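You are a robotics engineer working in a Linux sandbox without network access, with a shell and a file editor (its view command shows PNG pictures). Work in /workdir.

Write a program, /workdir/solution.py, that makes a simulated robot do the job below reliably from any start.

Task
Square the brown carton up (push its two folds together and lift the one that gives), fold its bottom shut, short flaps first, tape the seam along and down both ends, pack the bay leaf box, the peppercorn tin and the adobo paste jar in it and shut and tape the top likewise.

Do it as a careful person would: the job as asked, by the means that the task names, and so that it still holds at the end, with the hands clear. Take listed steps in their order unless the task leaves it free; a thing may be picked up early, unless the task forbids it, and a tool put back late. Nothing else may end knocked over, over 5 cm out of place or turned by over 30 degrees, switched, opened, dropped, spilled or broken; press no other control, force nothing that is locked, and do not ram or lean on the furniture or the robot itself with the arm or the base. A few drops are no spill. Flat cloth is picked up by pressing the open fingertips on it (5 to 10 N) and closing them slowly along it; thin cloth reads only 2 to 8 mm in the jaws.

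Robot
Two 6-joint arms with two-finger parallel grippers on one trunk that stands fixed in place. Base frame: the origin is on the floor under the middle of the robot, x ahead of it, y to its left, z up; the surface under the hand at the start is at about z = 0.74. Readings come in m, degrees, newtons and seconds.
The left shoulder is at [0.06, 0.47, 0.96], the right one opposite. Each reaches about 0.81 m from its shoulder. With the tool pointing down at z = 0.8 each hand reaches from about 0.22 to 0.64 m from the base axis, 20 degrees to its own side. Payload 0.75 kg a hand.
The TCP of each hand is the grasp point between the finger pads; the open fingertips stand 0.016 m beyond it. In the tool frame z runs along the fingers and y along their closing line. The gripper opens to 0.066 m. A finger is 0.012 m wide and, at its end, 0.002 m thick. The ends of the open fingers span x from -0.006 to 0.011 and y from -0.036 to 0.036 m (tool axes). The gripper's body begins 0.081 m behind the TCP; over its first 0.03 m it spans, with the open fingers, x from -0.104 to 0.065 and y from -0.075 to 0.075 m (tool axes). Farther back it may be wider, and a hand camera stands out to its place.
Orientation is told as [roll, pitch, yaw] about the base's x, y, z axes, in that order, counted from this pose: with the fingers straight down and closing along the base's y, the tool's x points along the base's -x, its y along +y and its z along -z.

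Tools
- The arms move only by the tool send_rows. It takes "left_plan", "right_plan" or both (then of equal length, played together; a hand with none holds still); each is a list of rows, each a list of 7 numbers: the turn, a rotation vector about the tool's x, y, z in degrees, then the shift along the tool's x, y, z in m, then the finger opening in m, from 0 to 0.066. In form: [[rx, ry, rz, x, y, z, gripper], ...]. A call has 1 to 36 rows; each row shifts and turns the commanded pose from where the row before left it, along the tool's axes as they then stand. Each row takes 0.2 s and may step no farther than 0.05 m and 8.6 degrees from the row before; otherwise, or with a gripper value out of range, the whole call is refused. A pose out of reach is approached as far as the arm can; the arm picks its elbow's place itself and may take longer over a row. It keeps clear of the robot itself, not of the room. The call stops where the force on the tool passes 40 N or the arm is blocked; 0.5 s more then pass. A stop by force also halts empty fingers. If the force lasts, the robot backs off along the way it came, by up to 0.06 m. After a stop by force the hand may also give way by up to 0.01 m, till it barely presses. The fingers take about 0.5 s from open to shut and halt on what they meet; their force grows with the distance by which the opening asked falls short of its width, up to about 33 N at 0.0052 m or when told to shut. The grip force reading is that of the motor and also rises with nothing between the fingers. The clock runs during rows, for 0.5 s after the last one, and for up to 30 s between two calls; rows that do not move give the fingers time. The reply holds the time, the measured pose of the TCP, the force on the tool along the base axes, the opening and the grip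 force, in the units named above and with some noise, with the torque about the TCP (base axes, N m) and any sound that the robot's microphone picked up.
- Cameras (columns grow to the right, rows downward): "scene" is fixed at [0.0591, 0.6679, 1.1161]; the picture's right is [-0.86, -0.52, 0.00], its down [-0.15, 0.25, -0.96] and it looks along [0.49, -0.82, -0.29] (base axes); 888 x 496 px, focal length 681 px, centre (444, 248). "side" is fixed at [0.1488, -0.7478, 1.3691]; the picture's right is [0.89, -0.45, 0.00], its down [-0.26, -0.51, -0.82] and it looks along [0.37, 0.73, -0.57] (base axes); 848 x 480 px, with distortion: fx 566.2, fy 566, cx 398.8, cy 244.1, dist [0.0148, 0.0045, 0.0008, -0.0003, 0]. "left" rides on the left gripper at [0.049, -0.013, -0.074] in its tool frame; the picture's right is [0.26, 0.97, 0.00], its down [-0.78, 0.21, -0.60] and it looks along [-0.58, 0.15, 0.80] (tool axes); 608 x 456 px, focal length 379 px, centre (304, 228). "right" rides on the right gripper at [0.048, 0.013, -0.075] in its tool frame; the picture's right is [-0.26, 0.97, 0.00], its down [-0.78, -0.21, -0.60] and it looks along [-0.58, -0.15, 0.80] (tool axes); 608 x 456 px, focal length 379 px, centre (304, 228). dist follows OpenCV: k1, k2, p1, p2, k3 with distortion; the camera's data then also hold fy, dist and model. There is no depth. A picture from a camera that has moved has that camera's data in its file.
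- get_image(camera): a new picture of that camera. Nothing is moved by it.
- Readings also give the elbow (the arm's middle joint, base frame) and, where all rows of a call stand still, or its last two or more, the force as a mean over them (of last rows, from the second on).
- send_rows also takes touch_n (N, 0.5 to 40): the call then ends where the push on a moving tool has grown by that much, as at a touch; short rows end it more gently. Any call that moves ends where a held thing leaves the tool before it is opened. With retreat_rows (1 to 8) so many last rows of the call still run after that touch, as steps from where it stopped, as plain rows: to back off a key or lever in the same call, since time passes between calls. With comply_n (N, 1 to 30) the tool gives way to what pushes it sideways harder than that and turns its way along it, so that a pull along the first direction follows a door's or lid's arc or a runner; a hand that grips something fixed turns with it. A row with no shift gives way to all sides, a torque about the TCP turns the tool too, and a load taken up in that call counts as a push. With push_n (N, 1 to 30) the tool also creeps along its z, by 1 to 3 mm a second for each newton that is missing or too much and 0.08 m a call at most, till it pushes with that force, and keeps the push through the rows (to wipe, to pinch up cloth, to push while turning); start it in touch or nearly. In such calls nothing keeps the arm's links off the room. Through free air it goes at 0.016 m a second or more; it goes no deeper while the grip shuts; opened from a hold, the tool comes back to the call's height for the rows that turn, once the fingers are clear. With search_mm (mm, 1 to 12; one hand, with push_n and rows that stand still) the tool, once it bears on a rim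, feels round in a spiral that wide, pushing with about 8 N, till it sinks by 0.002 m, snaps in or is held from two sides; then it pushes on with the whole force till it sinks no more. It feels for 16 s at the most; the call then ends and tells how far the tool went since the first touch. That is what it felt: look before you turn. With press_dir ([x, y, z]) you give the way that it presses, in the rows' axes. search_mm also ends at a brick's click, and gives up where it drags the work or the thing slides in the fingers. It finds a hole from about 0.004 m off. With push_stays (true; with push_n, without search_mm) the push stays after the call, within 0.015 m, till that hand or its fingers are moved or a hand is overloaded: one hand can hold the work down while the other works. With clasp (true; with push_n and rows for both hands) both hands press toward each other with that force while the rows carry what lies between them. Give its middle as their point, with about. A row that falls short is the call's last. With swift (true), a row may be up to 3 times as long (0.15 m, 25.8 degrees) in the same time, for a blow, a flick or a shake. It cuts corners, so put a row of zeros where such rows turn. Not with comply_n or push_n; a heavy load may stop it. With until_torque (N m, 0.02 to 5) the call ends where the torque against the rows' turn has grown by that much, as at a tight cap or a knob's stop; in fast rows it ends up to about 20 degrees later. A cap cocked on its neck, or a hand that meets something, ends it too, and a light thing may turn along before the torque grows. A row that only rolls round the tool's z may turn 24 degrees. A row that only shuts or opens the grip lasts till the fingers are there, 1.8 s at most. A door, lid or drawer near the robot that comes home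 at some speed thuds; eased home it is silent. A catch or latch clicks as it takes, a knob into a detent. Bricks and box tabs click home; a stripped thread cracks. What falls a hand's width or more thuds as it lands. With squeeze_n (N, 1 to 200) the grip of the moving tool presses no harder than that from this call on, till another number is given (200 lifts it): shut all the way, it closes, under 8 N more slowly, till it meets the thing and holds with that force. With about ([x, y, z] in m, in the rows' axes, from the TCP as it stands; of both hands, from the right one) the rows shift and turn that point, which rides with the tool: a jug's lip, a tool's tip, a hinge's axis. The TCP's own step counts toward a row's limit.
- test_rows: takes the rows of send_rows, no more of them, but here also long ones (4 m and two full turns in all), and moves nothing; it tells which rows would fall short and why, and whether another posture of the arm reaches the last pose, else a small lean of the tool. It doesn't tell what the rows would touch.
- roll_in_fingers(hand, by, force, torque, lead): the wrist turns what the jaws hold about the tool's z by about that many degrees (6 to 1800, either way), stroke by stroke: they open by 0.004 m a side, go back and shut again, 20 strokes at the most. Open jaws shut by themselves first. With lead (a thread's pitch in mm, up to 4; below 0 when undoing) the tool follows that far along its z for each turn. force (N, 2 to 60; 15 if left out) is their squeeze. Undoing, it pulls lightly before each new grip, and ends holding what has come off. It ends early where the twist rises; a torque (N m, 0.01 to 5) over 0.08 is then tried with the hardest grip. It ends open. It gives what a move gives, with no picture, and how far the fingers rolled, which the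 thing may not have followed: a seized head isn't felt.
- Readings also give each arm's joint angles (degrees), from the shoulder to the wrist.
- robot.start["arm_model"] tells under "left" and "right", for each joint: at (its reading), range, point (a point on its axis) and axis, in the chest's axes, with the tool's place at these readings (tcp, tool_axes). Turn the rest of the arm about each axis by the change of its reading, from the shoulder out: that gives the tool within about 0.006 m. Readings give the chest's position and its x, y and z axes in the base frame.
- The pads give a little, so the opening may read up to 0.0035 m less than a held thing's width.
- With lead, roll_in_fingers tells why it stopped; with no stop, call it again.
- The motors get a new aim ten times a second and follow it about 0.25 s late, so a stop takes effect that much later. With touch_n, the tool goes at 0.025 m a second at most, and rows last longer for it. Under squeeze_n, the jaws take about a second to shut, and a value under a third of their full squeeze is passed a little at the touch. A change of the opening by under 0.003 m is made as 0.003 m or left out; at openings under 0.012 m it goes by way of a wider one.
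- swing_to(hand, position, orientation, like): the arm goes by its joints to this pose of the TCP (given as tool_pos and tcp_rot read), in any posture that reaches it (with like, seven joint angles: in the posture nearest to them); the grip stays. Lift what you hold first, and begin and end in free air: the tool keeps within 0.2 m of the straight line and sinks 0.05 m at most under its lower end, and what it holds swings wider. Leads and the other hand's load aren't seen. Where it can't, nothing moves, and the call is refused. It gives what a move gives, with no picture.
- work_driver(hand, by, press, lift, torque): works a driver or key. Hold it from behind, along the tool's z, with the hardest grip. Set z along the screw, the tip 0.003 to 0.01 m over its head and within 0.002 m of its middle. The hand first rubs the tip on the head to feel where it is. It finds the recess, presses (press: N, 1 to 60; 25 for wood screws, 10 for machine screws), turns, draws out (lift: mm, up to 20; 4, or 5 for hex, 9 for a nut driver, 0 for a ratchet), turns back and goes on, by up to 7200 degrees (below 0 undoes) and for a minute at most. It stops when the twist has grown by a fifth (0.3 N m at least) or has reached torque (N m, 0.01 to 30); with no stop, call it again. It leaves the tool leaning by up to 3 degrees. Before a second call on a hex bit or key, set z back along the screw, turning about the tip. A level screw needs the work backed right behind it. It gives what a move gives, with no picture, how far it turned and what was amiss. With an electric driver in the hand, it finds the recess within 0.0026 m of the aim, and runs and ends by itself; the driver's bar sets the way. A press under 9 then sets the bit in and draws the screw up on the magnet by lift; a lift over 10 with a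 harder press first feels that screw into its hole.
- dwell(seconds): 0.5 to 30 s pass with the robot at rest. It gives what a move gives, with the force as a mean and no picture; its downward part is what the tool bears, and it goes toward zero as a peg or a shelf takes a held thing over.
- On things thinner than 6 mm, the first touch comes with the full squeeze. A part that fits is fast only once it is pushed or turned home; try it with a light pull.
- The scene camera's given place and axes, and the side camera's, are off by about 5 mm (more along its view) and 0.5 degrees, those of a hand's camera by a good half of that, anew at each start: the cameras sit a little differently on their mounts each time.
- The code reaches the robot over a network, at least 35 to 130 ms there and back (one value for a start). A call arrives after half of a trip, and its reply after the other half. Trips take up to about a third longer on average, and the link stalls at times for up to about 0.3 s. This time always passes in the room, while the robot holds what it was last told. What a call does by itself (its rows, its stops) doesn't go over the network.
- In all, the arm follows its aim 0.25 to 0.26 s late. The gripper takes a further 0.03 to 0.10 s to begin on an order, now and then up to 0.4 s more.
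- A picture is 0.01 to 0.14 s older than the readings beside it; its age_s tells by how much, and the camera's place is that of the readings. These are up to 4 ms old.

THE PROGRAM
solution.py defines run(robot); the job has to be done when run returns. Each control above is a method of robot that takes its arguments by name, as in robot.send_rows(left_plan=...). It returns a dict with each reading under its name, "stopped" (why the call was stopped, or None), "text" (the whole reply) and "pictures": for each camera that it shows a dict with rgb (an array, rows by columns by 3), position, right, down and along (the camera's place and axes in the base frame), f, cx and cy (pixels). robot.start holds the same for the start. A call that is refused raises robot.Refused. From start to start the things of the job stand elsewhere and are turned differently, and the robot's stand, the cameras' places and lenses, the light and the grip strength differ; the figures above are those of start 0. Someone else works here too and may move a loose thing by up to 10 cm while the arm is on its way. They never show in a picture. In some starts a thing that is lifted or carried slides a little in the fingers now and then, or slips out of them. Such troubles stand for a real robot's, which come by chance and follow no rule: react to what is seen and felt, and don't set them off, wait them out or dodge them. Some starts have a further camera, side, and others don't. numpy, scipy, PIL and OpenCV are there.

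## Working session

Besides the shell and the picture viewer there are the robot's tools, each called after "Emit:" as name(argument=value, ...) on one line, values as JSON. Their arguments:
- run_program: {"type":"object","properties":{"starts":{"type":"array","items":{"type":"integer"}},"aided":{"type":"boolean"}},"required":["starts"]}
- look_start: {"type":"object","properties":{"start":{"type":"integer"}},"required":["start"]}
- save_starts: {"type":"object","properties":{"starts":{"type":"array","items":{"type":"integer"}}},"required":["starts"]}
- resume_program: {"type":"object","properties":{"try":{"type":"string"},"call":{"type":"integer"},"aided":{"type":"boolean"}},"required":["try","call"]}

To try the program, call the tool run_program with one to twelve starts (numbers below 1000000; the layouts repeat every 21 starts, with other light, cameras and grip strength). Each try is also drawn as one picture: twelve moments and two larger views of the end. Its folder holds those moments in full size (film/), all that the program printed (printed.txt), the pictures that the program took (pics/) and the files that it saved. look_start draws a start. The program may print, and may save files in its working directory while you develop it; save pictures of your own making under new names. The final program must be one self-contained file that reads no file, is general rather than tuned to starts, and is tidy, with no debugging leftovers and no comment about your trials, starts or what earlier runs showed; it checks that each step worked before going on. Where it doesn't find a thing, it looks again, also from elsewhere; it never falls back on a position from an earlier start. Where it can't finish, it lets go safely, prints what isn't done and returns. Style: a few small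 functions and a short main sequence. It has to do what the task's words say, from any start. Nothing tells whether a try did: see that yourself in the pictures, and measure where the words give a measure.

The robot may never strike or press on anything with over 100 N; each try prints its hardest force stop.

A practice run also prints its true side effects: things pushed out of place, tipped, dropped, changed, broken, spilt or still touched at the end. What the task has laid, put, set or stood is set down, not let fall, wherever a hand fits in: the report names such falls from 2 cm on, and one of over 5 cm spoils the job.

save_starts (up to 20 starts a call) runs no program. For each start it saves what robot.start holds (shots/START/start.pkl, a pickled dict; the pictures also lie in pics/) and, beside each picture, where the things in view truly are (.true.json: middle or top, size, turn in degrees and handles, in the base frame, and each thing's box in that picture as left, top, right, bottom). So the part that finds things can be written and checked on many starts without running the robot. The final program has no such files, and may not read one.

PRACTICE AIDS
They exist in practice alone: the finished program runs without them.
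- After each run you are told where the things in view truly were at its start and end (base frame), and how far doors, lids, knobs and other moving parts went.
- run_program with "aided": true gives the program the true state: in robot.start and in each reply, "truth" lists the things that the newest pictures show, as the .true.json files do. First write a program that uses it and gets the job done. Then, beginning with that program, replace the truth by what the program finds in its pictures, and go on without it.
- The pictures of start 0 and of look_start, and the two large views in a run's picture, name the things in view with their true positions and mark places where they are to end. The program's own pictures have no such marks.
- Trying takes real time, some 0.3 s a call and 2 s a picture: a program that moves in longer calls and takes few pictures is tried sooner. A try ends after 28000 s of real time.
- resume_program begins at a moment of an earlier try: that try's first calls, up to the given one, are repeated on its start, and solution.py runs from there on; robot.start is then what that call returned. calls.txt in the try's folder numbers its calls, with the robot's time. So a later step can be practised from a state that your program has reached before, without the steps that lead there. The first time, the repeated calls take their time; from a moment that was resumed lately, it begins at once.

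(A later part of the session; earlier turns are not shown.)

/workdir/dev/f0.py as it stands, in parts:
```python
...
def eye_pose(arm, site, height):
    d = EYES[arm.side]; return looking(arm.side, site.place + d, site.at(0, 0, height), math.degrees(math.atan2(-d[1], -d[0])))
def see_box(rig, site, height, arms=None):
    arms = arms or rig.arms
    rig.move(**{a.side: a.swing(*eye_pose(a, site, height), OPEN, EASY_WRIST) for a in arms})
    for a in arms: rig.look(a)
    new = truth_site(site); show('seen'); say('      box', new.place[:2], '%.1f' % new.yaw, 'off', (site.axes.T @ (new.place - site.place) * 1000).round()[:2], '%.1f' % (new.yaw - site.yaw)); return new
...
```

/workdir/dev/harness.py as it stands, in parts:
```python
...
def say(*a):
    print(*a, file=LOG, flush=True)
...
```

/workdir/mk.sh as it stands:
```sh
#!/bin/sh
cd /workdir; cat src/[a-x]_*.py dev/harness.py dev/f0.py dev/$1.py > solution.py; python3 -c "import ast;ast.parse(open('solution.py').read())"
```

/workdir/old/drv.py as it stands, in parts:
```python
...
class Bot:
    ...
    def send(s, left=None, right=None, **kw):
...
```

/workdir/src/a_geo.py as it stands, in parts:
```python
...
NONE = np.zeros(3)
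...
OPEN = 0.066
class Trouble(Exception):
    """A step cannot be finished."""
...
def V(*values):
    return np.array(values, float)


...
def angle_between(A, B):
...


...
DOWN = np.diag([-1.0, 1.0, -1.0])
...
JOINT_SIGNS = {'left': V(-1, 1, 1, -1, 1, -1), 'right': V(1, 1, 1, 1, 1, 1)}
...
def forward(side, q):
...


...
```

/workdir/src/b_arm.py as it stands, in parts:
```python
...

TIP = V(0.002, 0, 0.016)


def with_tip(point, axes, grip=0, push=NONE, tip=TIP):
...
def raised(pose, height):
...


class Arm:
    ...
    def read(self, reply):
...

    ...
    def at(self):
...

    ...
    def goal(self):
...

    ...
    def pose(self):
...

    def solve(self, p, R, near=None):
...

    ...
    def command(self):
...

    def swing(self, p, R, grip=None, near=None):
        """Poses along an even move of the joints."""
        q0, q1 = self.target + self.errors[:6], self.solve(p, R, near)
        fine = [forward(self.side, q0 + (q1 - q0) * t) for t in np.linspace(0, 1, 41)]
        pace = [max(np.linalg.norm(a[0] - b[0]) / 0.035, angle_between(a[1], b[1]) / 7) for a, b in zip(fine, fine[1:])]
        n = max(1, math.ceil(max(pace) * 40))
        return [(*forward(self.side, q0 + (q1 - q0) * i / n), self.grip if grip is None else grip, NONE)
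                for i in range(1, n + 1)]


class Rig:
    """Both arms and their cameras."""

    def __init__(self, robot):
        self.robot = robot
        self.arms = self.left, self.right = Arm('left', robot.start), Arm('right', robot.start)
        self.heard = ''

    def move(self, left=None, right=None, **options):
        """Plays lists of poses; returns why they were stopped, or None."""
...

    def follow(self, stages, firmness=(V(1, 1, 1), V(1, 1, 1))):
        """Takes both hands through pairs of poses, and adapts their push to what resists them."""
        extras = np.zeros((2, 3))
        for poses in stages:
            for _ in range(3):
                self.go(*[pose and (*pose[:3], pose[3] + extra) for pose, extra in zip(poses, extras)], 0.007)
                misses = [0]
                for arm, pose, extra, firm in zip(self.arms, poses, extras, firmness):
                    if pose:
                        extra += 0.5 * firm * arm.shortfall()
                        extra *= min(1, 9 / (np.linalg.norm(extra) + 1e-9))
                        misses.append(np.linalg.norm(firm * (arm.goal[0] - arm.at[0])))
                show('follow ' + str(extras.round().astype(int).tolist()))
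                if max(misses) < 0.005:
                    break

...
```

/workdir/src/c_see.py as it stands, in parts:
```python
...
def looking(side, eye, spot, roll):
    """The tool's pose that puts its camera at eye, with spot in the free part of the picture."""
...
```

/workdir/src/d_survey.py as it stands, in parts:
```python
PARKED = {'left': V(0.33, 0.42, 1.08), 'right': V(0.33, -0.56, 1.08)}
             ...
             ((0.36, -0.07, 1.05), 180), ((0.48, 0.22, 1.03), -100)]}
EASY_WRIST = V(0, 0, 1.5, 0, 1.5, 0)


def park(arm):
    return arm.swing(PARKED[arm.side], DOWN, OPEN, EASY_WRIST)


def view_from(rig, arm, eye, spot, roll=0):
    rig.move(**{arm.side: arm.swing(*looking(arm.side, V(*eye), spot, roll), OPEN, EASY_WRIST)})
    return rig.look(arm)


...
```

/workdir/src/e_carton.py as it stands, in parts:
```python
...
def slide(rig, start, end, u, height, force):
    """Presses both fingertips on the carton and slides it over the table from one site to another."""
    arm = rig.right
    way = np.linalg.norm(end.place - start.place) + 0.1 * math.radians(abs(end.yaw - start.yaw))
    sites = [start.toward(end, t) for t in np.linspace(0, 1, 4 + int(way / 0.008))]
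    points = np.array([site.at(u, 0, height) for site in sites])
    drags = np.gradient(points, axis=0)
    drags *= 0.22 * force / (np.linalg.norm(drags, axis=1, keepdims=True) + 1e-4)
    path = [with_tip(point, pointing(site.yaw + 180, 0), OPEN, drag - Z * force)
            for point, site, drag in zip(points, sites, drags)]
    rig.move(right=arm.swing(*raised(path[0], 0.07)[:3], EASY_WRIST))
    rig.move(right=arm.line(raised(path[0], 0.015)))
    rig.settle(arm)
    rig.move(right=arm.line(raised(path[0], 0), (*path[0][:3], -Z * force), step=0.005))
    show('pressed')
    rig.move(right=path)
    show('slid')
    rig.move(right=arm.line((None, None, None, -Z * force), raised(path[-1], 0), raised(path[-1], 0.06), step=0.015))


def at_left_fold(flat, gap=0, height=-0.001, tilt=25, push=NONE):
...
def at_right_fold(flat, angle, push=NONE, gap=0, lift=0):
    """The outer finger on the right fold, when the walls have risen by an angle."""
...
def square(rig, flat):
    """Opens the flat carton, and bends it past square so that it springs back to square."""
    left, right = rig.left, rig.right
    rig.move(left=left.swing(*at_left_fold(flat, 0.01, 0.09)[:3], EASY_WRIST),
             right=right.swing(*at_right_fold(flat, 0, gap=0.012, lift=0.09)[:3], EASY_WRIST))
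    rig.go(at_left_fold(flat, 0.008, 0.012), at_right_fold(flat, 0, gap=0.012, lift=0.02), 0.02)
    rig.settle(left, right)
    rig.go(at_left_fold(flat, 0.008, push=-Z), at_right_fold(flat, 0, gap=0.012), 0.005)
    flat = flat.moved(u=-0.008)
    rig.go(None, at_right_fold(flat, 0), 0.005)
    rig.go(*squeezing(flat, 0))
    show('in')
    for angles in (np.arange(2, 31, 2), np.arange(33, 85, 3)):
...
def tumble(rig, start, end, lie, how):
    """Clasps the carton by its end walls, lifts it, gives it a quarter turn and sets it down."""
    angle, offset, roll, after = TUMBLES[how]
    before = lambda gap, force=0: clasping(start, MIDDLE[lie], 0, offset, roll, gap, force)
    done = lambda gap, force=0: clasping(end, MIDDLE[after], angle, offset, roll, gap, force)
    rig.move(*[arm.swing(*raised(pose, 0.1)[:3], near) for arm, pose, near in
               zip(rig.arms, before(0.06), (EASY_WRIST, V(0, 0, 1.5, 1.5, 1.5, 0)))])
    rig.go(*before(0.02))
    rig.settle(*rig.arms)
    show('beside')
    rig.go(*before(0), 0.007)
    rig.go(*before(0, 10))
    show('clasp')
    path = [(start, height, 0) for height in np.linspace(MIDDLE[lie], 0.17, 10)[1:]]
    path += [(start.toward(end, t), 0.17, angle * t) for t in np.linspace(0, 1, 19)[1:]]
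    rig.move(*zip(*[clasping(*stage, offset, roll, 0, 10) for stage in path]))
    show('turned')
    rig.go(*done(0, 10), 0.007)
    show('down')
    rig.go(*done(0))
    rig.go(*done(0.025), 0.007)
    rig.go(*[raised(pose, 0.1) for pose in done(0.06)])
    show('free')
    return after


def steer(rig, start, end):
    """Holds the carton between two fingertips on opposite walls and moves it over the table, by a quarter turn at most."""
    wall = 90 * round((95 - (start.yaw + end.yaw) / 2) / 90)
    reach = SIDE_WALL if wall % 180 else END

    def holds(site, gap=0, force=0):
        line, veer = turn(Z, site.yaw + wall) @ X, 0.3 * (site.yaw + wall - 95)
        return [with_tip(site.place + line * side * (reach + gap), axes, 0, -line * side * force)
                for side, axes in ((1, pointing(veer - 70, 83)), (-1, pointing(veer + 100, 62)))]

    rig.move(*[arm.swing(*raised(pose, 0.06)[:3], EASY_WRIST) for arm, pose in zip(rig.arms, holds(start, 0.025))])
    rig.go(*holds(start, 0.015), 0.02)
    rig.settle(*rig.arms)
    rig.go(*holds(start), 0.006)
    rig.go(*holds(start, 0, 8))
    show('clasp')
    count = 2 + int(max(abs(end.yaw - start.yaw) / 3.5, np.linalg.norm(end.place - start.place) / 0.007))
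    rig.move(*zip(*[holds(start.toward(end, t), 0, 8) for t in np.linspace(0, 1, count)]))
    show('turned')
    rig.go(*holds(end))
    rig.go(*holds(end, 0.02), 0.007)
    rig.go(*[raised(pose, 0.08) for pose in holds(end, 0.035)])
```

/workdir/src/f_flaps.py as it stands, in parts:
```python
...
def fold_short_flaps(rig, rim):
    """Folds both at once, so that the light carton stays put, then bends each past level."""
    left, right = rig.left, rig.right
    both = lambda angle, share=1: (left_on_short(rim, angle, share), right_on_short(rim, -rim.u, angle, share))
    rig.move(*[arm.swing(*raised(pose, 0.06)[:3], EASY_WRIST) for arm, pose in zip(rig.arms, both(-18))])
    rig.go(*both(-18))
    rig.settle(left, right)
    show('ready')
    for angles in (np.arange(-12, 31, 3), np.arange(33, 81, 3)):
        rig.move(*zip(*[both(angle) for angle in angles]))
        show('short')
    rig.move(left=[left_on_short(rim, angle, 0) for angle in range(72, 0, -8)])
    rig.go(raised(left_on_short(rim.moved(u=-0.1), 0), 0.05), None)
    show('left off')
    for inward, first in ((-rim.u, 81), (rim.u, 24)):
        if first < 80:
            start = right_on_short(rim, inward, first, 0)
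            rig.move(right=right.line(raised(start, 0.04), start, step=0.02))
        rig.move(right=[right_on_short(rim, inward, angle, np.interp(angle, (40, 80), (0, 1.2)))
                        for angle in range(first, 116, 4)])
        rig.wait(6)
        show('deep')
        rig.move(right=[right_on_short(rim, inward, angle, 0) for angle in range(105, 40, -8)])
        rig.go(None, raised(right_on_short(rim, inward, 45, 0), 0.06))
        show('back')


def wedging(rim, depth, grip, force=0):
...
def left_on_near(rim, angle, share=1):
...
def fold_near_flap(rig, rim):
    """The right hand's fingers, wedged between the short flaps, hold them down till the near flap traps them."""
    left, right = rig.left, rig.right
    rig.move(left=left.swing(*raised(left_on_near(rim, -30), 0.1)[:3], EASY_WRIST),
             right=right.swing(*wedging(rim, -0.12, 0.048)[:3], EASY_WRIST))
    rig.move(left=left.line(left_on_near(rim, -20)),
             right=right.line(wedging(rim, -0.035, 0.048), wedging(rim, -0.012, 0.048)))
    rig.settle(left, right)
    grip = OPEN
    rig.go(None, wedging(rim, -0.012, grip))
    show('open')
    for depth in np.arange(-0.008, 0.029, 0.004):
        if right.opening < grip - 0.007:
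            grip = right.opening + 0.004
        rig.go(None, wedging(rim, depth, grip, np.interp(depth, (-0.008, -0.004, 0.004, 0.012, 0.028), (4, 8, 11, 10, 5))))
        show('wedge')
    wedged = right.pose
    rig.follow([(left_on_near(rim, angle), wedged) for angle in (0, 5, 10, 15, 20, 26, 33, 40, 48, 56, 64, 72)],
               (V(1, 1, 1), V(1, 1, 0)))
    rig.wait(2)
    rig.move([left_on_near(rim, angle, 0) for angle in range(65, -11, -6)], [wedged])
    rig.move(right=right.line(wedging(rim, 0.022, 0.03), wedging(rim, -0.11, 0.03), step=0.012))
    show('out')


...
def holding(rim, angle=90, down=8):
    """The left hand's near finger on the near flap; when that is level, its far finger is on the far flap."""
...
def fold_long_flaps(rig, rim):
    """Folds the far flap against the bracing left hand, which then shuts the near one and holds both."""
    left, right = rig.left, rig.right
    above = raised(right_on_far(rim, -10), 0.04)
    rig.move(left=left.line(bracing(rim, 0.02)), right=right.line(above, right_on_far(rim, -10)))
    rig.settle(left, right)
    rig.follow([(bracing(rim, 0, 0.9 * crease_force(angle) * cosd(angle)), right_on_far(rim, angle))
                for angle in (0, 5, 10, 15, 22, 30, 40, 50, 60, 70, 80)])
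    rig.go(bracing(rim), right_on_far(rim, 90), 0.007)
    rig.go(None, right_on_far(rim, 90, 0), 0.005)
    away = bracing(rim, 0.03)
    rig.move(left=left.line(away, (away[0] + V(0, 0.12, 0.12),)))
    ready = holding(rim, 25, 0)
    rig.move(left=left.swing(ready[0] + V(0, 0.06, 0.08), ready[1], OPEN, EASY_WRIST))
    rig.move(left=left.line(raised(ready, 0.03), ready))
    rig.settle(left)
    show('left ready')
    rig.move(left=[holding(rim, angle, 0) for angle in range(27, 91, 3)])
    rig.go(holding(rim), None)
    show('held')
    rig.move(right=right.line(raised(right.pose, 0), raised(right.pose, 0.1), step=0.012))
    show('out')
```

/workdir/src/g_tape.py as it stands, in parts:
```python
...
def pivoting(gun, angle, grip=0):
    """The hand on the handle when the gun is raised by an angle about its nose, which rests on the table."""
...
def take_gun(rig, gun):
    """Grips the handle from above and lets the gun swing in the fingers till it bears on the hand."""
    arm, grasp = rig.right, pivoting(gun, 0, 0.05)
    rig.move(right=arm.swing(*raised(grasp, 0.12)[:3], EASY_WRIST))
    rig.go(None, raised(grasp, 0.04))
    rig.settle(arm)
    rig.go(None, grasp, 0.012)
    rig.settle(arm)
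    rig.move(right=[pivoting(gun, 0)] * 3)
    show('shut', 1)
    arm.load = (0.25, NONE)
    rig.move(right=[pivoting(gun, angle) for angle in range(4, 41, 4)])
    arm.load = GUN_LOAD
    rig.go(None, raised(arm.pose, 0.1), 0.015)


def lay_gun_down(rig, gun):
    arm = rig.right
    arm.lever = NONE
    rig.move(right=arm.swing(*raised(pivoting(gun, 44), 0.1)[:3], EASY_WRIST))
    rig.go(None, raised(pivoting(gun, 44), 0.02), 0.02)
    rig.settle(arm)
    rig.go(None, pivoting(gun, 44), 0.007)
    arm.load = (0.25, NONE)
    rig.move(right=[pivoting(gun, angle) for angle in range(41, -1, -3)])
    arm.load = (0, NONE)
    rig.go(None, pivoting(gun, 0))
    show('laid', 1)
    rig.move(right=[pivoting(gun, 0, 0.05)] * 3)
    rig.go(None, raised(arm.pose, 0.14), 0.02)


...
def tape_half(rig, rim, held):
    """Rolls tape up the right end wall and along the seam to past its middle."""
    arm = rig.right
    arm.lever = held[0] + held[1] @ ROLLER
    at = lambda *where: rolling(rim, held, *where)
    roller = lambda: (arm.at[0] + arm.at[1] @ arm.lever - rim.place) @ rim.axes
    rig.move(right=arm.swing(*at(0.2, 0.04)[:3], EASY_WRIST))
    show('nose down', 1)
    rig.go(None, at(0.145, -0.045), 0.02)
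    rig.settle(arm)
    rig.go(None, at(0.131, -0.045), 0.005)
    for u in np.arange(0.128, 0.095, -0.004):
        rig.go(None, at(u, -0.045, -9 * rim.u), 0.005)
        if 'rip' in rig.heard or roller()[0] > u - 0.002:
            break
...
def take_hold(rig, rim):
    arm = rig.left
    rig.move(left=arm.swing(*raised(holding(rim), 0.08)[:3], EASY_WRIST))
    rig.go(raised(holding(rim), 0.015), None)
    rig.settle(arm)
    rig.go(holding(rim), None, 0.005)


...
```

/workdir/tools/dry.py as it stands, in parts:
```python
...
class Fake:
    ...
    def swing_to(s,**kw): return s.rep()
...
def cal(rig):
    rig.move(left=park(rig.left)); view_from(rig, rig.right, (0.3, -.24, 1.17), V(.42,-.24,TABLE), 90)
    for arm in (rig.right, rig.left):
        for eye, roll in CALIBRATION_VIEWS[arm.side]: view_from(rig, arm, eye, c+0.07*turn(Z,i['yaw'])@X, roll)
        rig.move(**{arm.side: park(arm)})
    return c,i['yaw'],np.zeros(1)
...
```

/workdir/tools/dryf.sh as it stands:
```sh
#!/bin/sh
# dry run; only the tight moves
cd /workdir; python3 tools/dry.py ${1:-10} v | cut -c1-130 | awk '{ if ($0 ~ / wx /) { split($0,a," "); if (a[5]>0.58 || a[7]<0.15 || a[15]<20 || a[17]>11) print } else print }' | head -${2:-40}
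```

```bash
cd /workdir; ./lg start 135 | grep -v "gun in\|seen"; python3 tools/roller.py 062 | cut -c1-90
```

```text
runs/062_start10
[213] clasp t=375 l:e3/0/-0 F-2/12/2 r:e2/-1/1 F-4/-8/-3 w 89.5 b 90/90/90/90 t 0/-0/1/2 338/-183/866 -100/90
[214] turned t=378 l:e-1/-1/-0 F-4/14/5 r:e0/-4/-1 F4/-7/-4 w 89.5 b 90/90/90/90 t 0/-0/1/1 350/-139/866 -128/90
      box [ 0.4126 -0.1817] -127.5 off [-0.  3.] 2.5
[227] clasp t=394 l:e-2/-2/-1 F-9/16/6 r:e2/-2/-0 F21/-4/-5 w 89.4 b 90/90/90/90 t 0/-0/1/1 350/-139/866 -128/90
[228] turned t=400 l:e-3/-1/-1 F-5/15/5 r:e2/-6/0 F4/-7/-6 w 89.4 b 90/90/90/90 t 0/-0/1/1 456/-126/866 144/90
      box [ 0.4136 -0.1826] -215.3 off [-4. -0.] 4.7
[241] clasp t=417 l:e-1/-1/-0 F-10/13/4 r:e2/-2/-1 F17/-4/-6 w 89.4 b 90/90/90/90 t 0/-0/1/1 457/-126/866 144/90
[242] turned t=422 l:e-2/-0/-1 F-7/14/4 r:e4/-2/2 F8/-9/-5 w 89.4 b 90/90/90/90 t 0/-0/1/1 489/-192/866 85/90
    call 246 left hand out of reach, approached as far as the arm can: row 7 (row 7: the arm can't take that pose from this posture; sh
      box [ 0.4155 -0.1791] -275.1 off [ 2. -5.] 2.9
CHECKPOINT b_spin 249
    call 251 left hand out of reach, approached as far as the arm can: row 3 (row 3: joint 2 at its end (1 is at the shoulder); short b
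    call 252 left hand out of reach, approached as far as the arm can: row 1 (row 1: the arm is stretched; short by 0.047 m and 8.0 deg
CHECKPOINT b_hold 255
      gun [0.451, -0.468, 0.769] -9.0 0
[263] shut t=447 l:e-5/192/15 F0/-0/2 o66 J-8/-4/52/-4/-117/-20 r:e1/-1/0 F-5/-0/4 o22 w 89.4 b 90/90/90/90 t 0/-0/1/1 490/-192/866 84/
CHECKPOINT b_gun2 267
[268] nose down t=459 l:e-35/228/4 F1/-0/3 o66 J-12/-1/57/-13/-130/-24 r:e-0/1/3 F7/3/2 o22 w 89.4 b 90/90/90/90 t 0/-0/1/1 490/-192/86
[281] wall 0.096 0.0633 t=471 l:e-35/228/4 F1/0/2 o66 J-12/-1/57/-13/-130/-24 r:e-7/16/3 F-5/-8/-7 o22 J2/-0/-0/0/-0/6 w 89.4 b 90/90/9
[282] up t=473 l:e-35/228/4 F1/-0/2 o66 J-12/-1/57/-13/-130/-24 r:e-8/17/3 F1/0/-11 o22 w 89.4 b 90/90/90/90 t 0/-0/1/1 494/-127/866 84
    call 288 heard: rip
[288] top [0.0957 0.0047 0.0178] t=480 l:e-35/228/3 F-1/0/2 o66 J-12/-0/57/-13/-130/-24 r:e2/1/3 F-1/-1/10 o22 w 89.4 b 90/90/90/90 t 0
    call 289 heard: rip, rip, rip
[289] rolled t=484 l:e-35/228/3 F0/1/2 o66 J-12/-0/57/-13/-130/-24 r:e2/-2/3 F-4/-10/-0 o22 w 89.4 b 90/90/90/90 t 0/-0/1/1 495/-127/86
    call 290 heard: snap
[290] off t=489 l:e-35/228/3 F0/1/1 o66 J-12/-0/57/-13/-130/-24 r:e1/-0/1 F7/6/3 o22 w 89.4 b 90/90/90/90 t 0/-0/1/1 495/-127/866 84/90
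    call 291 left hand out of reach, approached as far as the arm can: row 1 (row 1: joint 5 at its end (1 is at the shoulder); short b
CHECKPOINT b_tape2 291
[299] laid t=505 l:e-53/182/-81 F1/-0/3 o66 J-18/14/52/-18/-143/-26 r:e0/0/1 F2/-1/10 o22 w 89.4 b 90/90/90/90 t 0/-0/1/1 495/-127/866 
    call 302 left hand out of reach, approached as far as the arm can: row 1 (row 1: joint 5 at its end (1 is at the shoulder); short b
      box [ 0.4196 -0.1141] -95.1 off [-65.  -2.] -0.0
CHECKPOINT b_down2 305
    call 306 left hand out of reach, approached as far as the arm can: row 11 (row 11: joint 5 at its end (1 is at the shoulder); short
    call 307 stopped in row 4 (right hand): the force on the tool passed its limit at 40 N (the readings are from after the stop); the 
[307] beside t=515 l:e0/0/0 F1/-2/-4 r:e0/0/0 F-4/-1/4 o53 w 89.4 b 90/90/90/90 t 0/-0/1/1 495/-127/866 84/90
  File "solution.py", line 291, in move   File "solution.py", line 233, in row   File "solution.py", line 219, in solve     raise Troub
062 268 true 194/-2/41 model 192/5/44 goal 195/4/40 push 0/0/0 F -4/7/2 J -1/-0/-0/1/-1/-1
062 269 true 136/-6/-44 model 135/3/-40 goal 140/4/-45 push 0/0/0 F -0/1/2 J -0/-1/-0/1/-1
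062 270 true 144/-7/-50 model 142/2/-47 goal 140/4/-45 push 0/0/0 F 1/-1/-2 J -0/0/0/-0/-0
062 271 true 146/-5/-49 model 143/3/-46 goal 140/4/-45 push 0/0/0 F 5/-4/-9 J 0/0/-0/-0/0/
062 272 true 129/-3/-48 model 128/4/-44 goal 126/3/-45 push 0/0/0 F 7/-5/-8 J 0/-0/0/-0/0/
062 273 true 126/-9/-42 model 123/-1/-38 goal 153/4/-45 push -9/-0/0 F 7/-4/-8 J 2/-0/-0/1
062 274 true 124/-12/-41 model 123/-2/-38 goal 154/5/-45 push -9/-0/0 F 7/-4/-8 J 2/-0/-1/
062 275 true 124/-11/-41 model 123/-2/-38 goal 154/5/-45 push -9/-0/0 F 7/-6/-8 J 2/-0/-1/
062 276 true 126/-9/-42 model 123/-2/-38 goal 154/4/-45 push -9/-0/0 F 6/-5/-8 J 2/-0/-1/1
062 277 true 124/-9/-41 model 123/-2/-39 goal 154/5/-45 push -9/-0/0 F 8/-5/-8 J 2/-0/-1/1
062 278 true 124/-12/-42 model 123/-2/-39 goal 154/5/-45 push -9/-0/0 F 8/-4/-8 J 2/-0/-1/
062 279 true 126/-10/-43 model 123/-3/-39 goal 155/6/-45 push -9/-0/0 F 7/-4/-8 J 2/-0/-1/
062 280 true 124/-10/-42 model 123/-2/-38 goal 156/5/-45 push -9/-0/0 F 7/-5/-8 J 2/-0/-0/
062 281 true 125/-10/-42 model 123/-2/-39 goal 155/5/-45 push -9/-0/0 F 8/-4/-7 J 2/-0/-0/
062 282 true 124/-13/-14 model 123/-4/-11 goal 157/6/-18 push -9/-0/1 F -0/1/-11 J 2/-0/-1
062 283 true 149/-3/-22 model 145/5/-18 goal 146/6/-18 push 0/0/0 F 8/-5/-9 J 0/0/0/-0/0/1
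062 284 true 101/-2/30 model 98/5/34 goal 98/5/35 push 0/0/0 F 9/-5/-10 J 1/0/-0/-1/1/1 ax
062 285 true 95/-2/33 model 95/5/35 goal 98/5/35 push 0/0/0 F -10/6/1 J -0/-0/0/0/-1/0 axi
062 286 true 103/-4/32 model 101/2/35 goal 98/5/35 push 0/0/0 F -0/1/-11 J -0/-0/-0/1/1/-0
062 287 true 103/-2/31 model 100/6/35 goal 98/5/35 push 0/0/0 F -2/3/0 J 0/-0/0/-0/-0/-0 a
062 288 true 99/-1/15 model 97/9/18 goal 98/5/15 push 0/0/-6 F 1/-1/10 J 0/-0/0/-1/-1/0 ax
062 289 true -15/-2/15 model -16/8/18 goal -19/2/15 push -1/-0/-6 F 10/-3/-0 J 0/-0/0/-1/-
062 290 true 205/-1/68 model 203/7/71 goal 201/5/70 push 0/0/0 F -7/6/3 J -0/-0/0/-0/-0/-0
062 291 true 205/-4/67 model 203/7/70 goal 201/5/70 push 0/0/0 F -7/6/3 J -0/-0/0/-0/-0/-0
```

```bash
cd /workdir; python3 - <<'E'
import re
s=open('src/b_arm.py').read()
a=s.index("    def swing(self"); b=s.index("class Rig:")
s=s[:a]+'''    def swing(self, p, R, grip, near):
        """Poses along an even move of the joints; where the wrist passes through straight, it moves alone."""
        first, last = self.target + self.errors[:6], self.solve(p, R, near)
        keys = [first, last]
        if first[4] * last[4] < 0:
            straight = first + (last - first) * first[4] / (first[4] - last[4])
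            keys[1:1] = [straight + np.eye(6)[4] * np.clip(q[4], -0.2, 0.2) for q in (first, last)]
        poses = []
        for q0, q1 in zip(keys, keys[1:]):
            fine = [forward(self.side, q0 + (q1 - q0) * t) for t in np.linspace(0, 1, 21)]
            pace = max(max(np.linalg.norm(a[0] - b[0]) / 0.035, angle_between(a[1], b[1]) / 7)
                       for a, b in zip(fine, fine[1:]))
            n = max(1, math.ceil(pace * 20), math.ceil(np.abs(q1 - q0).max() / 0.2))
            poses += [(*forward(self.side, q0 + (q1 - q0) * i / n), grip, NONE) for i in range(1, n + 1)]
        return poses


'''+s[b:]
s=s.replace('''    def follow(self''','''    def travel(self, left, right, near=(EASY_WRIST, EASY_WRIST)):
        """Swings each hand that is given a pose there through free air, and sees that it arrives."""
        paths = [pose and arm.swing(*pose[:3], like) for arm, pose, like in zip(self.arms, (left, right), near)]
        if self.move(*paths):
            raise Trouble('a hand met something on its way')
        for arm, path in zip(self.arms, paths):
            if path and (np.abs(arm.reading - arm.target).max() > 0.2 or np.linalg.norm(arm.at[0] - arm.goal[0]) > 0.02):
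                say('    REPOSTURE', arm.side, np.degrees(arm.reading - arm.target).round())
                arm.aim = p, R = arm.command()
                arm.read(self.robot.swing_to(
                    hand=arm.side, position=p.tolist(),
                    orientation=Rotation.from_matrix(R @ DOWN).as_euler('xyz', degrees=True).tolist(),
                    like=np.insert(np.degrees(arm.target * JOINT_SIGNS[arm.side]), 2, 0).tolist()))

    def follow(self''')
s=s.replace("TIP = V(0.002, 0, 0.016)\n","TIP = V(0.002, 0, 0.016)\nEASY_WRIST = V(0, 0, 1.5, 0, 1.5, 0)\n")
open('src/b_arm.py','w').write(s)
def sub(f,*pairs):
    s=open(f).read()
    for a,b in pairs:
        assert a in s,(f,a); s=s.replace(a,b)
    open(f,'w').write(s)
sub('src/d_survey.py',("EASY_WRIST = V(0, 0, 1.5, 0, 1.5, 0)\n",""),
 ("""def park(arm):
    return arm.swing(PARKED[arm.side], DOWN, OPEN, EASY_WRIST)""","""def send(rig, arm, pose):
    rig.travel(*[pose if other is arm else None for other in rig.arms])


def park(rig, arm):
    send(rig, arm, (PARKED[arm.side], DOWN, OPEN))"""),
 ("rig.move(**{arm.side: arm.swing(*looking(arm.side, V(*eye), spot, roll), OPEN, EASY_WRIST)})","send(rig, arm, (*looking(arm.side, V(*eye), spot, roll), OPEN))"),
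 ("rig.move(left=park(rig.left))","park(rig, rig.left)"),("rig.move(**{arm.side: park(arm)})","park(rig, arm)"))
sub('src/e_carton.py',("rig.move(right=arm.swing(*raised(path[0], 0.07)[:3], EASY_WRIST))","rig.travel(None, raised(path[0], 0.07))"),
 ("""rig.move(left=left.swing(*at_left_fold(flat, 0.01, 0.09)[:3], EASY_WRIST),
             right=right.swing(*at_right_fold(flat, 0, gap=0.012, lift=0.09)[:3], EASY_WRIST))""","rig.travel(at_left_fold(flat, 0.01, 0.09), at_right_fold(flat, 0, gap=0.012, lift=0.09))"),
 ("""rig.move(*[arm.swing(*raised(pose, 0.1)[:3], near) for arm, pose, near in
               zip(rig.arms, before(0.06), (EASY_WRIST, V(0, 0, 1.5, 1.5, 1.5, 0)))])""","rig.travel(*[raised(pose, 0.1) for pose in before(0.06)], (EASY_WRIST, V(0, 0, 1.5, 1.5, 1.5, 0)))"),
 ("rig.move(*[arm.swing(*raised(pose, 0.06)[:3], EASY_WRIST) for arm, pose in zip(rig.arms, holds(start, 0.025))])","rig.travel(*[raised(pose, 0.06) for pose in holds(start, 0.025)])"))
sub('src/f_flaps.py',("rig.move(*[arm.swing(*raised(pose, 0.06)[:3], EASY_WRIST) for arm, pose in zip(rig.arms, both(-18))])","rig.travel(*[raised(pose, 0.06) for pose in both(-18)])"),
 ("""rig.move(left=left.swing(*raised(left_on_near(rim, -30), 0.1)[:3], EASY_WRIST),
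             right=right.swing(*wedging(rim, -0.12, 0.048)[:3], EASY_WRIST))""","rig.travel(raised(left_on_near(rim, -30), 0.1), wedging(rim, -0.12, 0.048))"),
 ("rig.move(left=left.swing(ready[0] + V(0, 0.06, 0.08), ready[1], OPEN, EASY_WRIST))","rig.travel((ready[0] + V(0, 0.06, 0.08), ready[1], OPEN), None)"))
sub('src/g_tape.py',("rig.move(right=arm.swing(*raised(grasp, 0.12)[:3], EASY_WRIST))","rig.travel(None, raised(grasp, 0.12))"),
 ("rig.move(right=arm.swing(*raised(pivoting(gun, 44), 0.1)[:3], EASY_WRIST))","rig.travel(None, raised(pivoting(gun, 44), 0.1))"),
 ("rig.move(right=arm.swing(*at(0.2, 0.04)[:3], EASY_WRIST))","rig.travel(None, at(0.2, 0.04))"),
 ("rig.move(left=arm.swing(*raised(holding(rim), 0.08)[:3], EASY_WRIST))","rig.travel(raised(holding(rim), 0.08), None)"))
sub('dev/f0.py',("rig.move(**{a.side: a.swing(*eye_pose(a, site, height), OPEN, EASY_WRIST) for a in arms})","rig.travel(*[(*eye_pose(a, site, height), OPEN) if a in arms else None for a in rig.arms])"))
E
grep -n "swing(" src/*.py dev/f0.py dev/e20.py; sed -i "s/rig.move(left=park(rig.left))/park(rig, rig.left)/; s/rig.move(\*\*{arm.side: park(arm)})/park(rig, arm)/" tools/dry.py; ./mk.sh e20; tools/dryf.sh 10 | grep -v "j5| [0-9]* jump [0-9]$" | head
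```

```text
src/b_arm.py:101:    def swing(self, p, R, grip, near):
src/b_arm.py:150:        paths = [pose and arm.swing(*pose[:3], like) for arm, pose, like in zip(self.arms, (left, right), near)]
208 318 l span 0.513 wx 0.29 wz 0.98 74>94 0>47 62>-42 15>-34 min|j5| 0 jump 28
216 318 l span 0.531 wx 0.27 wz 1.02 68>79 76>0 -47>61 -63>15 min|j5| 0 jump 87
219 318 l span 0.497 wx 0.21 wz 0.98 79>100 0>-22 61>-37 15>16 min|j5| 0 jump 163
227 318 l span 0.531 wx 0.27 wz 1.02 68>79 74>0 -44>61 -62>15 min|j5| 0 jump 24
230 318 l span 0.495 wx 0.19 wz 0.98 79>108 0>-23 61>-41 15>16 min|j5| 0 jump 115
238 318 l span 0.503 wx 0.27 wz 1.02 100>79 48>0 -42>61 -35>15 min|j5| 0 jump 49
405 318 l span 0.515 wx 0.29 wz 0.91 73>98 0>39 71>-50 15>-24 min|j5| 0 jump 132
413 318 l span 0.531 wx 0.27 wz 0.95 68>73 70>0 -50>71 -53>15 min|j5| 0 jump 40
416 318 l span 0.514 wx 0.21 wz 0.91 73>99 0>-18 71>-46 15>11 min|j5| 0 jump 73
424 318 l span 0.531 wx 0.27 wz 0.95 69>73 66>0 -47>71 -51>15 min|j5| 0 jump 70
```

```bash
cd /workdir; sed -i 's/np.clip(q\[4\], -0.2, 0.2)/np.clip(q[4], -0.23, 0.15)/' src/b_arm.py; ./mk.sh e20; tools/dryf.sh 10 | grep -v "j5| [0-9]* jump [0-9]$" | head -5
```

```text
416 318 l span 0.514 wx 0.21 wz 0.91 73>99 0>-18 71>-46 15>11 min|j5| 2 jump 11
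10 CHECKPOINT t_down2 474 454.2
```

Emit:
resume_program(try="057_start10", call=208, aided=true)

```text
start 10: the program ran to its end; ended at 567 s after 119 calls; force stops 0; side effects: none; picture: runs/063_start10/film.png
truly, at the start (base frame, m): brown carton middle [0.423, -0.038, 0.742], turned -91.0 degrees; bay leaf box middle [0.579, 0.196, 0.762], turned -166.0 degrees; brown carton inside top [0.379, -0.037, 0.818], turned -91.0 degrees; peppercorn tin middle [0.565, 0.275, 0.764], turned -170.0 degrees; adobo paste jar middle [0.55, 0.353, 0.764], turned -170.0 degrees; pink tray middle [0.565, 0.275, 0.747], turned -170.0 degrees; brown carton left bottom flap middle [0.339, -0.001, 0.748], turned to 0.0 degrees (shut 90.0, open 0.0); brown carton front bottom flap middle [0.335, -0.036, 0.742], turned to 0.0 degrees (shut 90.0, open 0.0); brown carton left wall middle [0.424, -0.003, 0.748], turned to 2.0 degrees (shut 90.0, open 0.0); brown carton back bottom flap middle [0.332, -0.186, 0.751], turned to 0.0 degrees (shut 90.0, open 0.0); brown carton right bottom flap middle [0.335, -0.221, 0.744], turned to -0.0 degrees (shut 90.0, open 0.0); brown carton back wall middle [0.421, -0.188, 0.751], turned to 178.0 degrees (shut 90.0, open 0.0); brown carton left top flap middle [0.509, -0.004, 0.748], turned to 0.0 degrees (shut 90.0, open 0.0); brown carton right wall middle [0.42, -0.223, 0.744], turned to 2.0 degrees (shut 90.0, open 0.0); brown carton front top flap middle [0.512, -0.039, 0.742], turned to 0.0 degrees (shut 90.0, open 0.0); brown carton back top flap middle [0.51, -0.189, 0.751], turned to 0.0 degrees (shut 90.0, open 0.0)
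truly, at the end (base frame, m): brown carton middle [0.341, -0.172, 0.792], turned 83.0 degrees; bay leaf box middle [0.579, 0.196, 0.762], turned -166.0 degrees; peppercorn tin middle [0.565, 0.275, 0.764], turned -170.0 degrees; adobo paste jar middle [0.55, 0.353, 0.764], turned -170.0 degrees; brown carton right top flap middle [0.431, -0.07, 0.877], turned to -0.0 degrees (shut 90.0, open 0.0); brown carton left top flap middle [0.404, -0.291, 0.877], turned to 1.4 degrees (shut 90.0, open 0.0); brown carton front top flap middle [0.341, -0.172, 0.881], turned to 0.6 degrees (shut 90.0, open 0.0); brown carton right wall middle [0.431, -0.07, 0.792], turned to 89.4 degrees (shut 90.0, open 0.0); brown carton left wall middle [0.404, -0.292, 0.792], turned to 89.4 degrees (shut 90.0, open 0.0); red tape gun middle [0.456, -0.465, 0.769], turned -9.0 degrees; brown carton back top flap middle [0.493, -0.19, 0.881], turned to 0.8 degrees (shut 90.0, open 0.0); brown carton right bottom flap middle [0.427, -0.108, 0.746], turned to 89.9 degrees (shut 90.0, open 0.0); brown carton left bottom flap middle [0.408, -0.254, 0.746], turned to 89.9 degrees (shut 90.0, open 0.0); brown carton front bottom flap middle [0.379, -0.177, 0.742], turned to 90.1 degrees (shut 90.0, open 0.0); brown carton back wall middle [0.494, -0.19, 0.792], turned to 90.6 degrees (shut 90.0, open 0.0); brown carton back bottom flap middle [0.456, -0.185, 0.742], turned to 90.2 degrees (shut 90.0, open 0.0)
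truly, parts that move: brown carton left bottom flap turns from 90 (shut) to 0 (open) degrees: 0 at the start, 0 to 90 on the way, 89.9 at the end; brown carton front bottom flap turns from 90 (shut) to 0 (open) degrees: 0 at the start, 0 to 90.3 on the way, 90.1 at the end; brown carton left wall turns from 90 (shut) to 0 (open) degrees: 2 at the start, 2 to 89.5 on the way, 89.4 at the end; brown carton back bottom flap turns from 90 (shut) to 0 (open) degrees: 0 at the start, 0 to 90.3 on the way, 90.2 at the end; brown carton right bottom flap turns from 90 (shut) to 0 (open) degrees: -0 at the start, -0 to 90 on the way, 89.9 at the end; brown carton back wall turns from 90 (shut) to 0 (open) degrees: 178 at the start, 90.6 to 178 on the way, 90.6 at the end; brown carton left top flap turns from 90 (shut) to 0 (open) degrees: 0 at the start, 0 to 4.9 on the way, 1.4 at the end; brown carton right wall turns from 90 (shut) to 0 (open) degrees: 2 at the start, 2 to 89.4 on the way, 89.4 at the end
```

```bash
cd /workdir; ./lg start 135 | grep -v "gun in\|seen\|turned t=3\|clasp t=3"
```

```text
runs/063_start10
      box [ 0.4126 -0.1812] -127.7 off [-1.  3.] 2.3
[227] turned t=400 l:e1/0/-1 F-5/14/4 r:e4/-4/1 F6/-6/-4 w 89.4 b 90/90/90/90 t 0/-0/1/1 456/-122/866 143/90
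      box [ 0.4125 -0.1787] -216.7 off [-1. -3.] 3.3
[240] clasp t=418 l:e-2/-2/-1 F-8/10/4 r:e2/-1/-1 F11/-5/-4 w 89.4 b 90/90/90/90 t 0/-0/1/1 457/-122/866 143/90
[241] turned t=423 l:e-1/-1/-1 F-5/14/4 r:e5/-2/1 F8/-8/-5 w 89.4 b 90/90/90/90 t 0/-0/1/1 491/-192/867 85/90
      box [ 0.4175 -0.1801] -275.1 off [ 1. -7.] 2.9
CHECKPOINT b_spin 248
CHECKPOINT b_hold 253
      gun [0.451, -0.468, 0.769] -9.0 0
[261] shut t=447 l:e2/-3/-1 F-2/4/23 o66 r:e1/1/-0 F-9/-0/4 o22 w 89.4 b 90/90/90/90 t 0/-0/1/1 492/-193/866 84/90 | gun [0.451, -0.466
CHECKPOINT b_gun2 265
[266] nose down t=458 l:e2/-3/-1 F-1/3/25 o66 r:e-0/3/3 F7/3/2 o22 w 89.4 b 90/90/90/90 t 0/-0/1/1 492/-193/866 84/90 | gun [0.393, -0.
[276] wall 0.104 0.1021 t=468 l:e2/-3/-1 F-2/3/24 o66 r:e-2/1/-0 F-6/-13/-8 o23 w 89.4 b 90/90/90/90 t 0/-0/1/1 492/-193/866 84/90 | gu
    call 277 heard: rip
[277] up t=470 l:e5/-1/-1 F-0/2/24 o66 r:e-2/3/-2 F1/-5/-12 o23 w 89.4 b 90/90/90/90 t 0/-0/1/1 492/-191/868 84/90 | gun [0.398, -0.335
    call 281 heard: snap, rip
[281] top [0.0972 0.0065 0.0218] t=476 l:e3/-2/-1 F0/1/25 o66 r:e2/-3/6 F2/2/8 o22 w 89.4 b 90/90/90/90 t 0/-0/1/1 492/-193/866 84/90 |
    call 282 heard: rip, rip, rip, rip
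[282] rolled t=480 l:e3/-2/-1 F0/3/24 o66 r:e2/-1/6 F-3/-8/3 o22 w 89.4 b 90/90/90/90 t 0/-0/1/1 492/-193/866 84/90 | gun [0.417, -0.18
    call 283 heard: snap
[283] off t=484 l:e3/-2/-1 F-0/3/24 o66 r:e2/-0/-1 F7/6/2 o22 w 89.4 b 90/90/90/90 t 0/-0/1/1 492/-193/866 84/90 | gun [0.396, -0.408, 
CHECKPOINT b_tape2 284
[292] laid t=503 l:e-2/2/-1 F6/-7/-2 o66 r:e-2/0/1 F3/-2/13 o22 w 89.4 b 90/90/90/90 t 0/-0/1/1 492/-193/866 84/90 | gun [0.451, -0.467
      box [ 0.4175 -0.1801] -95.1 off [0. 0.] -0.0
CHECKPOINT b_down2 298
[301] beside t=518 l:e-0/-0/-0 F-10/7/4 r:e-0/-0/-1 F-8/1/5 o54 w 89.4 b 90/90/90/90 t 0/-0/1/1 492/-193/866 84/90
[303] clasp t=520 l:e0/-1/0 F-8/15/4 r:e2/-0/-3 F-5/-7/4 o54 w 89.4 b 90/90/90/90 t 0/-0/1/1 492/-191/866 84/90
[304] turned t=526 l:e-2/0/-1 F13/-2/-6 r:e-0/2/-2 F7/-8/-7 o54 w 89.4 b 90/90/90/90 t 0/-0/1/1 404/-182/986 81/179
[305] down t=530 l:e-0/0/2 F-7/17/5 r:e0/2/-1 F-8/-9/10 o54 w 89.4 b 90/90/90/90 t 0/-0/1/1 404/-182/897 81/179
[308] free t=534 l:e1/2/-2 F9/-8/-6 r:e-0/2/-2 F-2/2/-7 o54 w 89.4 b 90/90/90/90 t 0/-0/1/1 405/-182/895 81/180
      box [ 0.407  -0.1772] -97.9 off [-2. -3.] 0.1
CHECKPOINT side 312
    call 316 stopped in row 1 (right hand): the arm was blocked (hand on something outside); the commanded pose is now the measured one
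[316] beside t=546 l:e-0/-1/-1 F7/-4/-2 r:e0/0/0 F-1/0/1 o54 w 89.4 b 90/90/90/90 t 0/-0/1/1 405/-182/895 81/180
[318] clasp t=548 l:e-4/-4/4 F1/8/1 r:e9/-5/10 F0/-12/11 o54 w 89.4 b 90/90/90/90 t 0/-0/1/1 404/-183/895 81/180
[319] turned t=555 l:e-1/1/1 F13/-2/-7 r:e2/1/4 F7/-9/-6 o54 w 89.4 b 90/90/90/90 t 5/-0/1/1 321/-164/932 78/123
[320] down t=558 l:e4/1/8 F-5/14/6 r:e4/2/6 F-7/-7/8 o54 w 89.5 b 90/90/90/90 t 5/-0/1/1 341/-169/799 82/90
[323] free t=563 l:e-4/2/4 F8/-7/-6 r:e1/-1/4 F7/-1/-6 o54 w 89.4 b 90/90/90/90 t 1/-0/1/1 341/-172/792 83/90
      box [ 0.4195 -0.1766] -96.1 off [-5.  9.] 1.9
CHECKPOINT upright 327
```

```bash
cd /workdir; python3 tools/roller.py 063 | cut -c5-110 | sed -n 3,18p; python3 tools/montage.py view/a.png 2 500 $(ls runs/063_start10/pics/*.png | tail -6 | head -4)
```

```text
268 true 143/2/-50 model 142/5/-46 goal 140/4/-45 push 0/0/0 F -1/1/0 J -0/-0/0/-0/-0/-0 axis 1/-57/-0 0
269 true 130/0/-51 model 130/4/-47 goal 126/3/-45 push 0/0/0 F 6/-5/-8 J -0/0/0/-0/-0/-0 axis 1/-57/0 0
270 true 123/-0/-50 model 114/2/-44 goal 123/3/-45 push -9/-0/0 F 10/-6/-8 J 1/-0/0/-0/-0/2 axis 1/-57/-1 
271 true 124/-0/-51 model 112/1/-45 goal 119/3/-45 push -9/-0/0 F 12/-5/-7 J 1/-0/0/-0/-0/2 axis 1/-57/-1 
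272 true 125/1/-51 model 110/1/-45 goal 115/3/-45 push -9/-0/0 F 12/-5/-9 J 1/-0/0/-0/-0/1 axis 1/-57/-1 0
273 true 123/-1/-52 model 107/1/-45 goal 111/3/-45 push -9/-0/0 F 13/-6/-8 J 1/-0/0/-0/-0/1 axis 1/-57/-0 
274 true 123/-0/-53 model 104/2/-45 goal 107/3/-45 push -9/-0/0 F 14/-5/-8 J 0/-0/0/-0/-0/1 axis 1/-57/-0 
275 true 124/0/-53 model 100/2/-45 goal 103/3/-45 push -9/-0/0 F 13/-5/-9 J 1/-0/0/-0/-0/1 axis 1/-57/-0 0
276 true 124/0/-53 model 98/1/-45 goal 99/3/-45 push -9/-0/0 F 13/-5/-8 J 0/-0/0/-0/0/1 axis 1/-57/-0 0
277 true 124/-2/-29 model 97/0/-21 goal 101/3/-19 push -9/-0/1 F 5/2/-12 J 1/0/0/-0/0/1 axis 0/-57/0 1
278 true 126/3/-28 model 119/5/-20 goal 120/3/-18 push 0/0/0 F -8/7/-1 J 0/0/0/-0/-0/0 axis 1/-57/-1 0
279 true 79/4/26 model 73/4/33 goal 72/3/35 push 0/0/0 F 8/-5/-10 J 0/0/0/-1/0/0 axis 1/-57/-1 0
280 true 76/2/27 model 71/2/34 goal 72/3/35 push 0/0/0 F -2/0/-8 J -0/-0/0/0/0/0 axis 1/-57/-1 0
281 true 76/7/15 model 72/9/22 goal 72/3/15 push 0/0/-6 F -2/2/8 J -0/-1/-0/-1/-0/1 axis 0/-57/-1 1
282 true -47/3/15 model -47/7/21 goal -45/1/15 push -1/-0/-6 F 8/-2/3 J 0/-0/-0/-1/0/1 axis 0/-57/-1 4
283 true 175/1/62 model 174/6/69 goal 175/4/70 push 0/0/0 F -6/6/2 J -0/0/-0/0/-0/-0 axis 1/-57/1 0
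```

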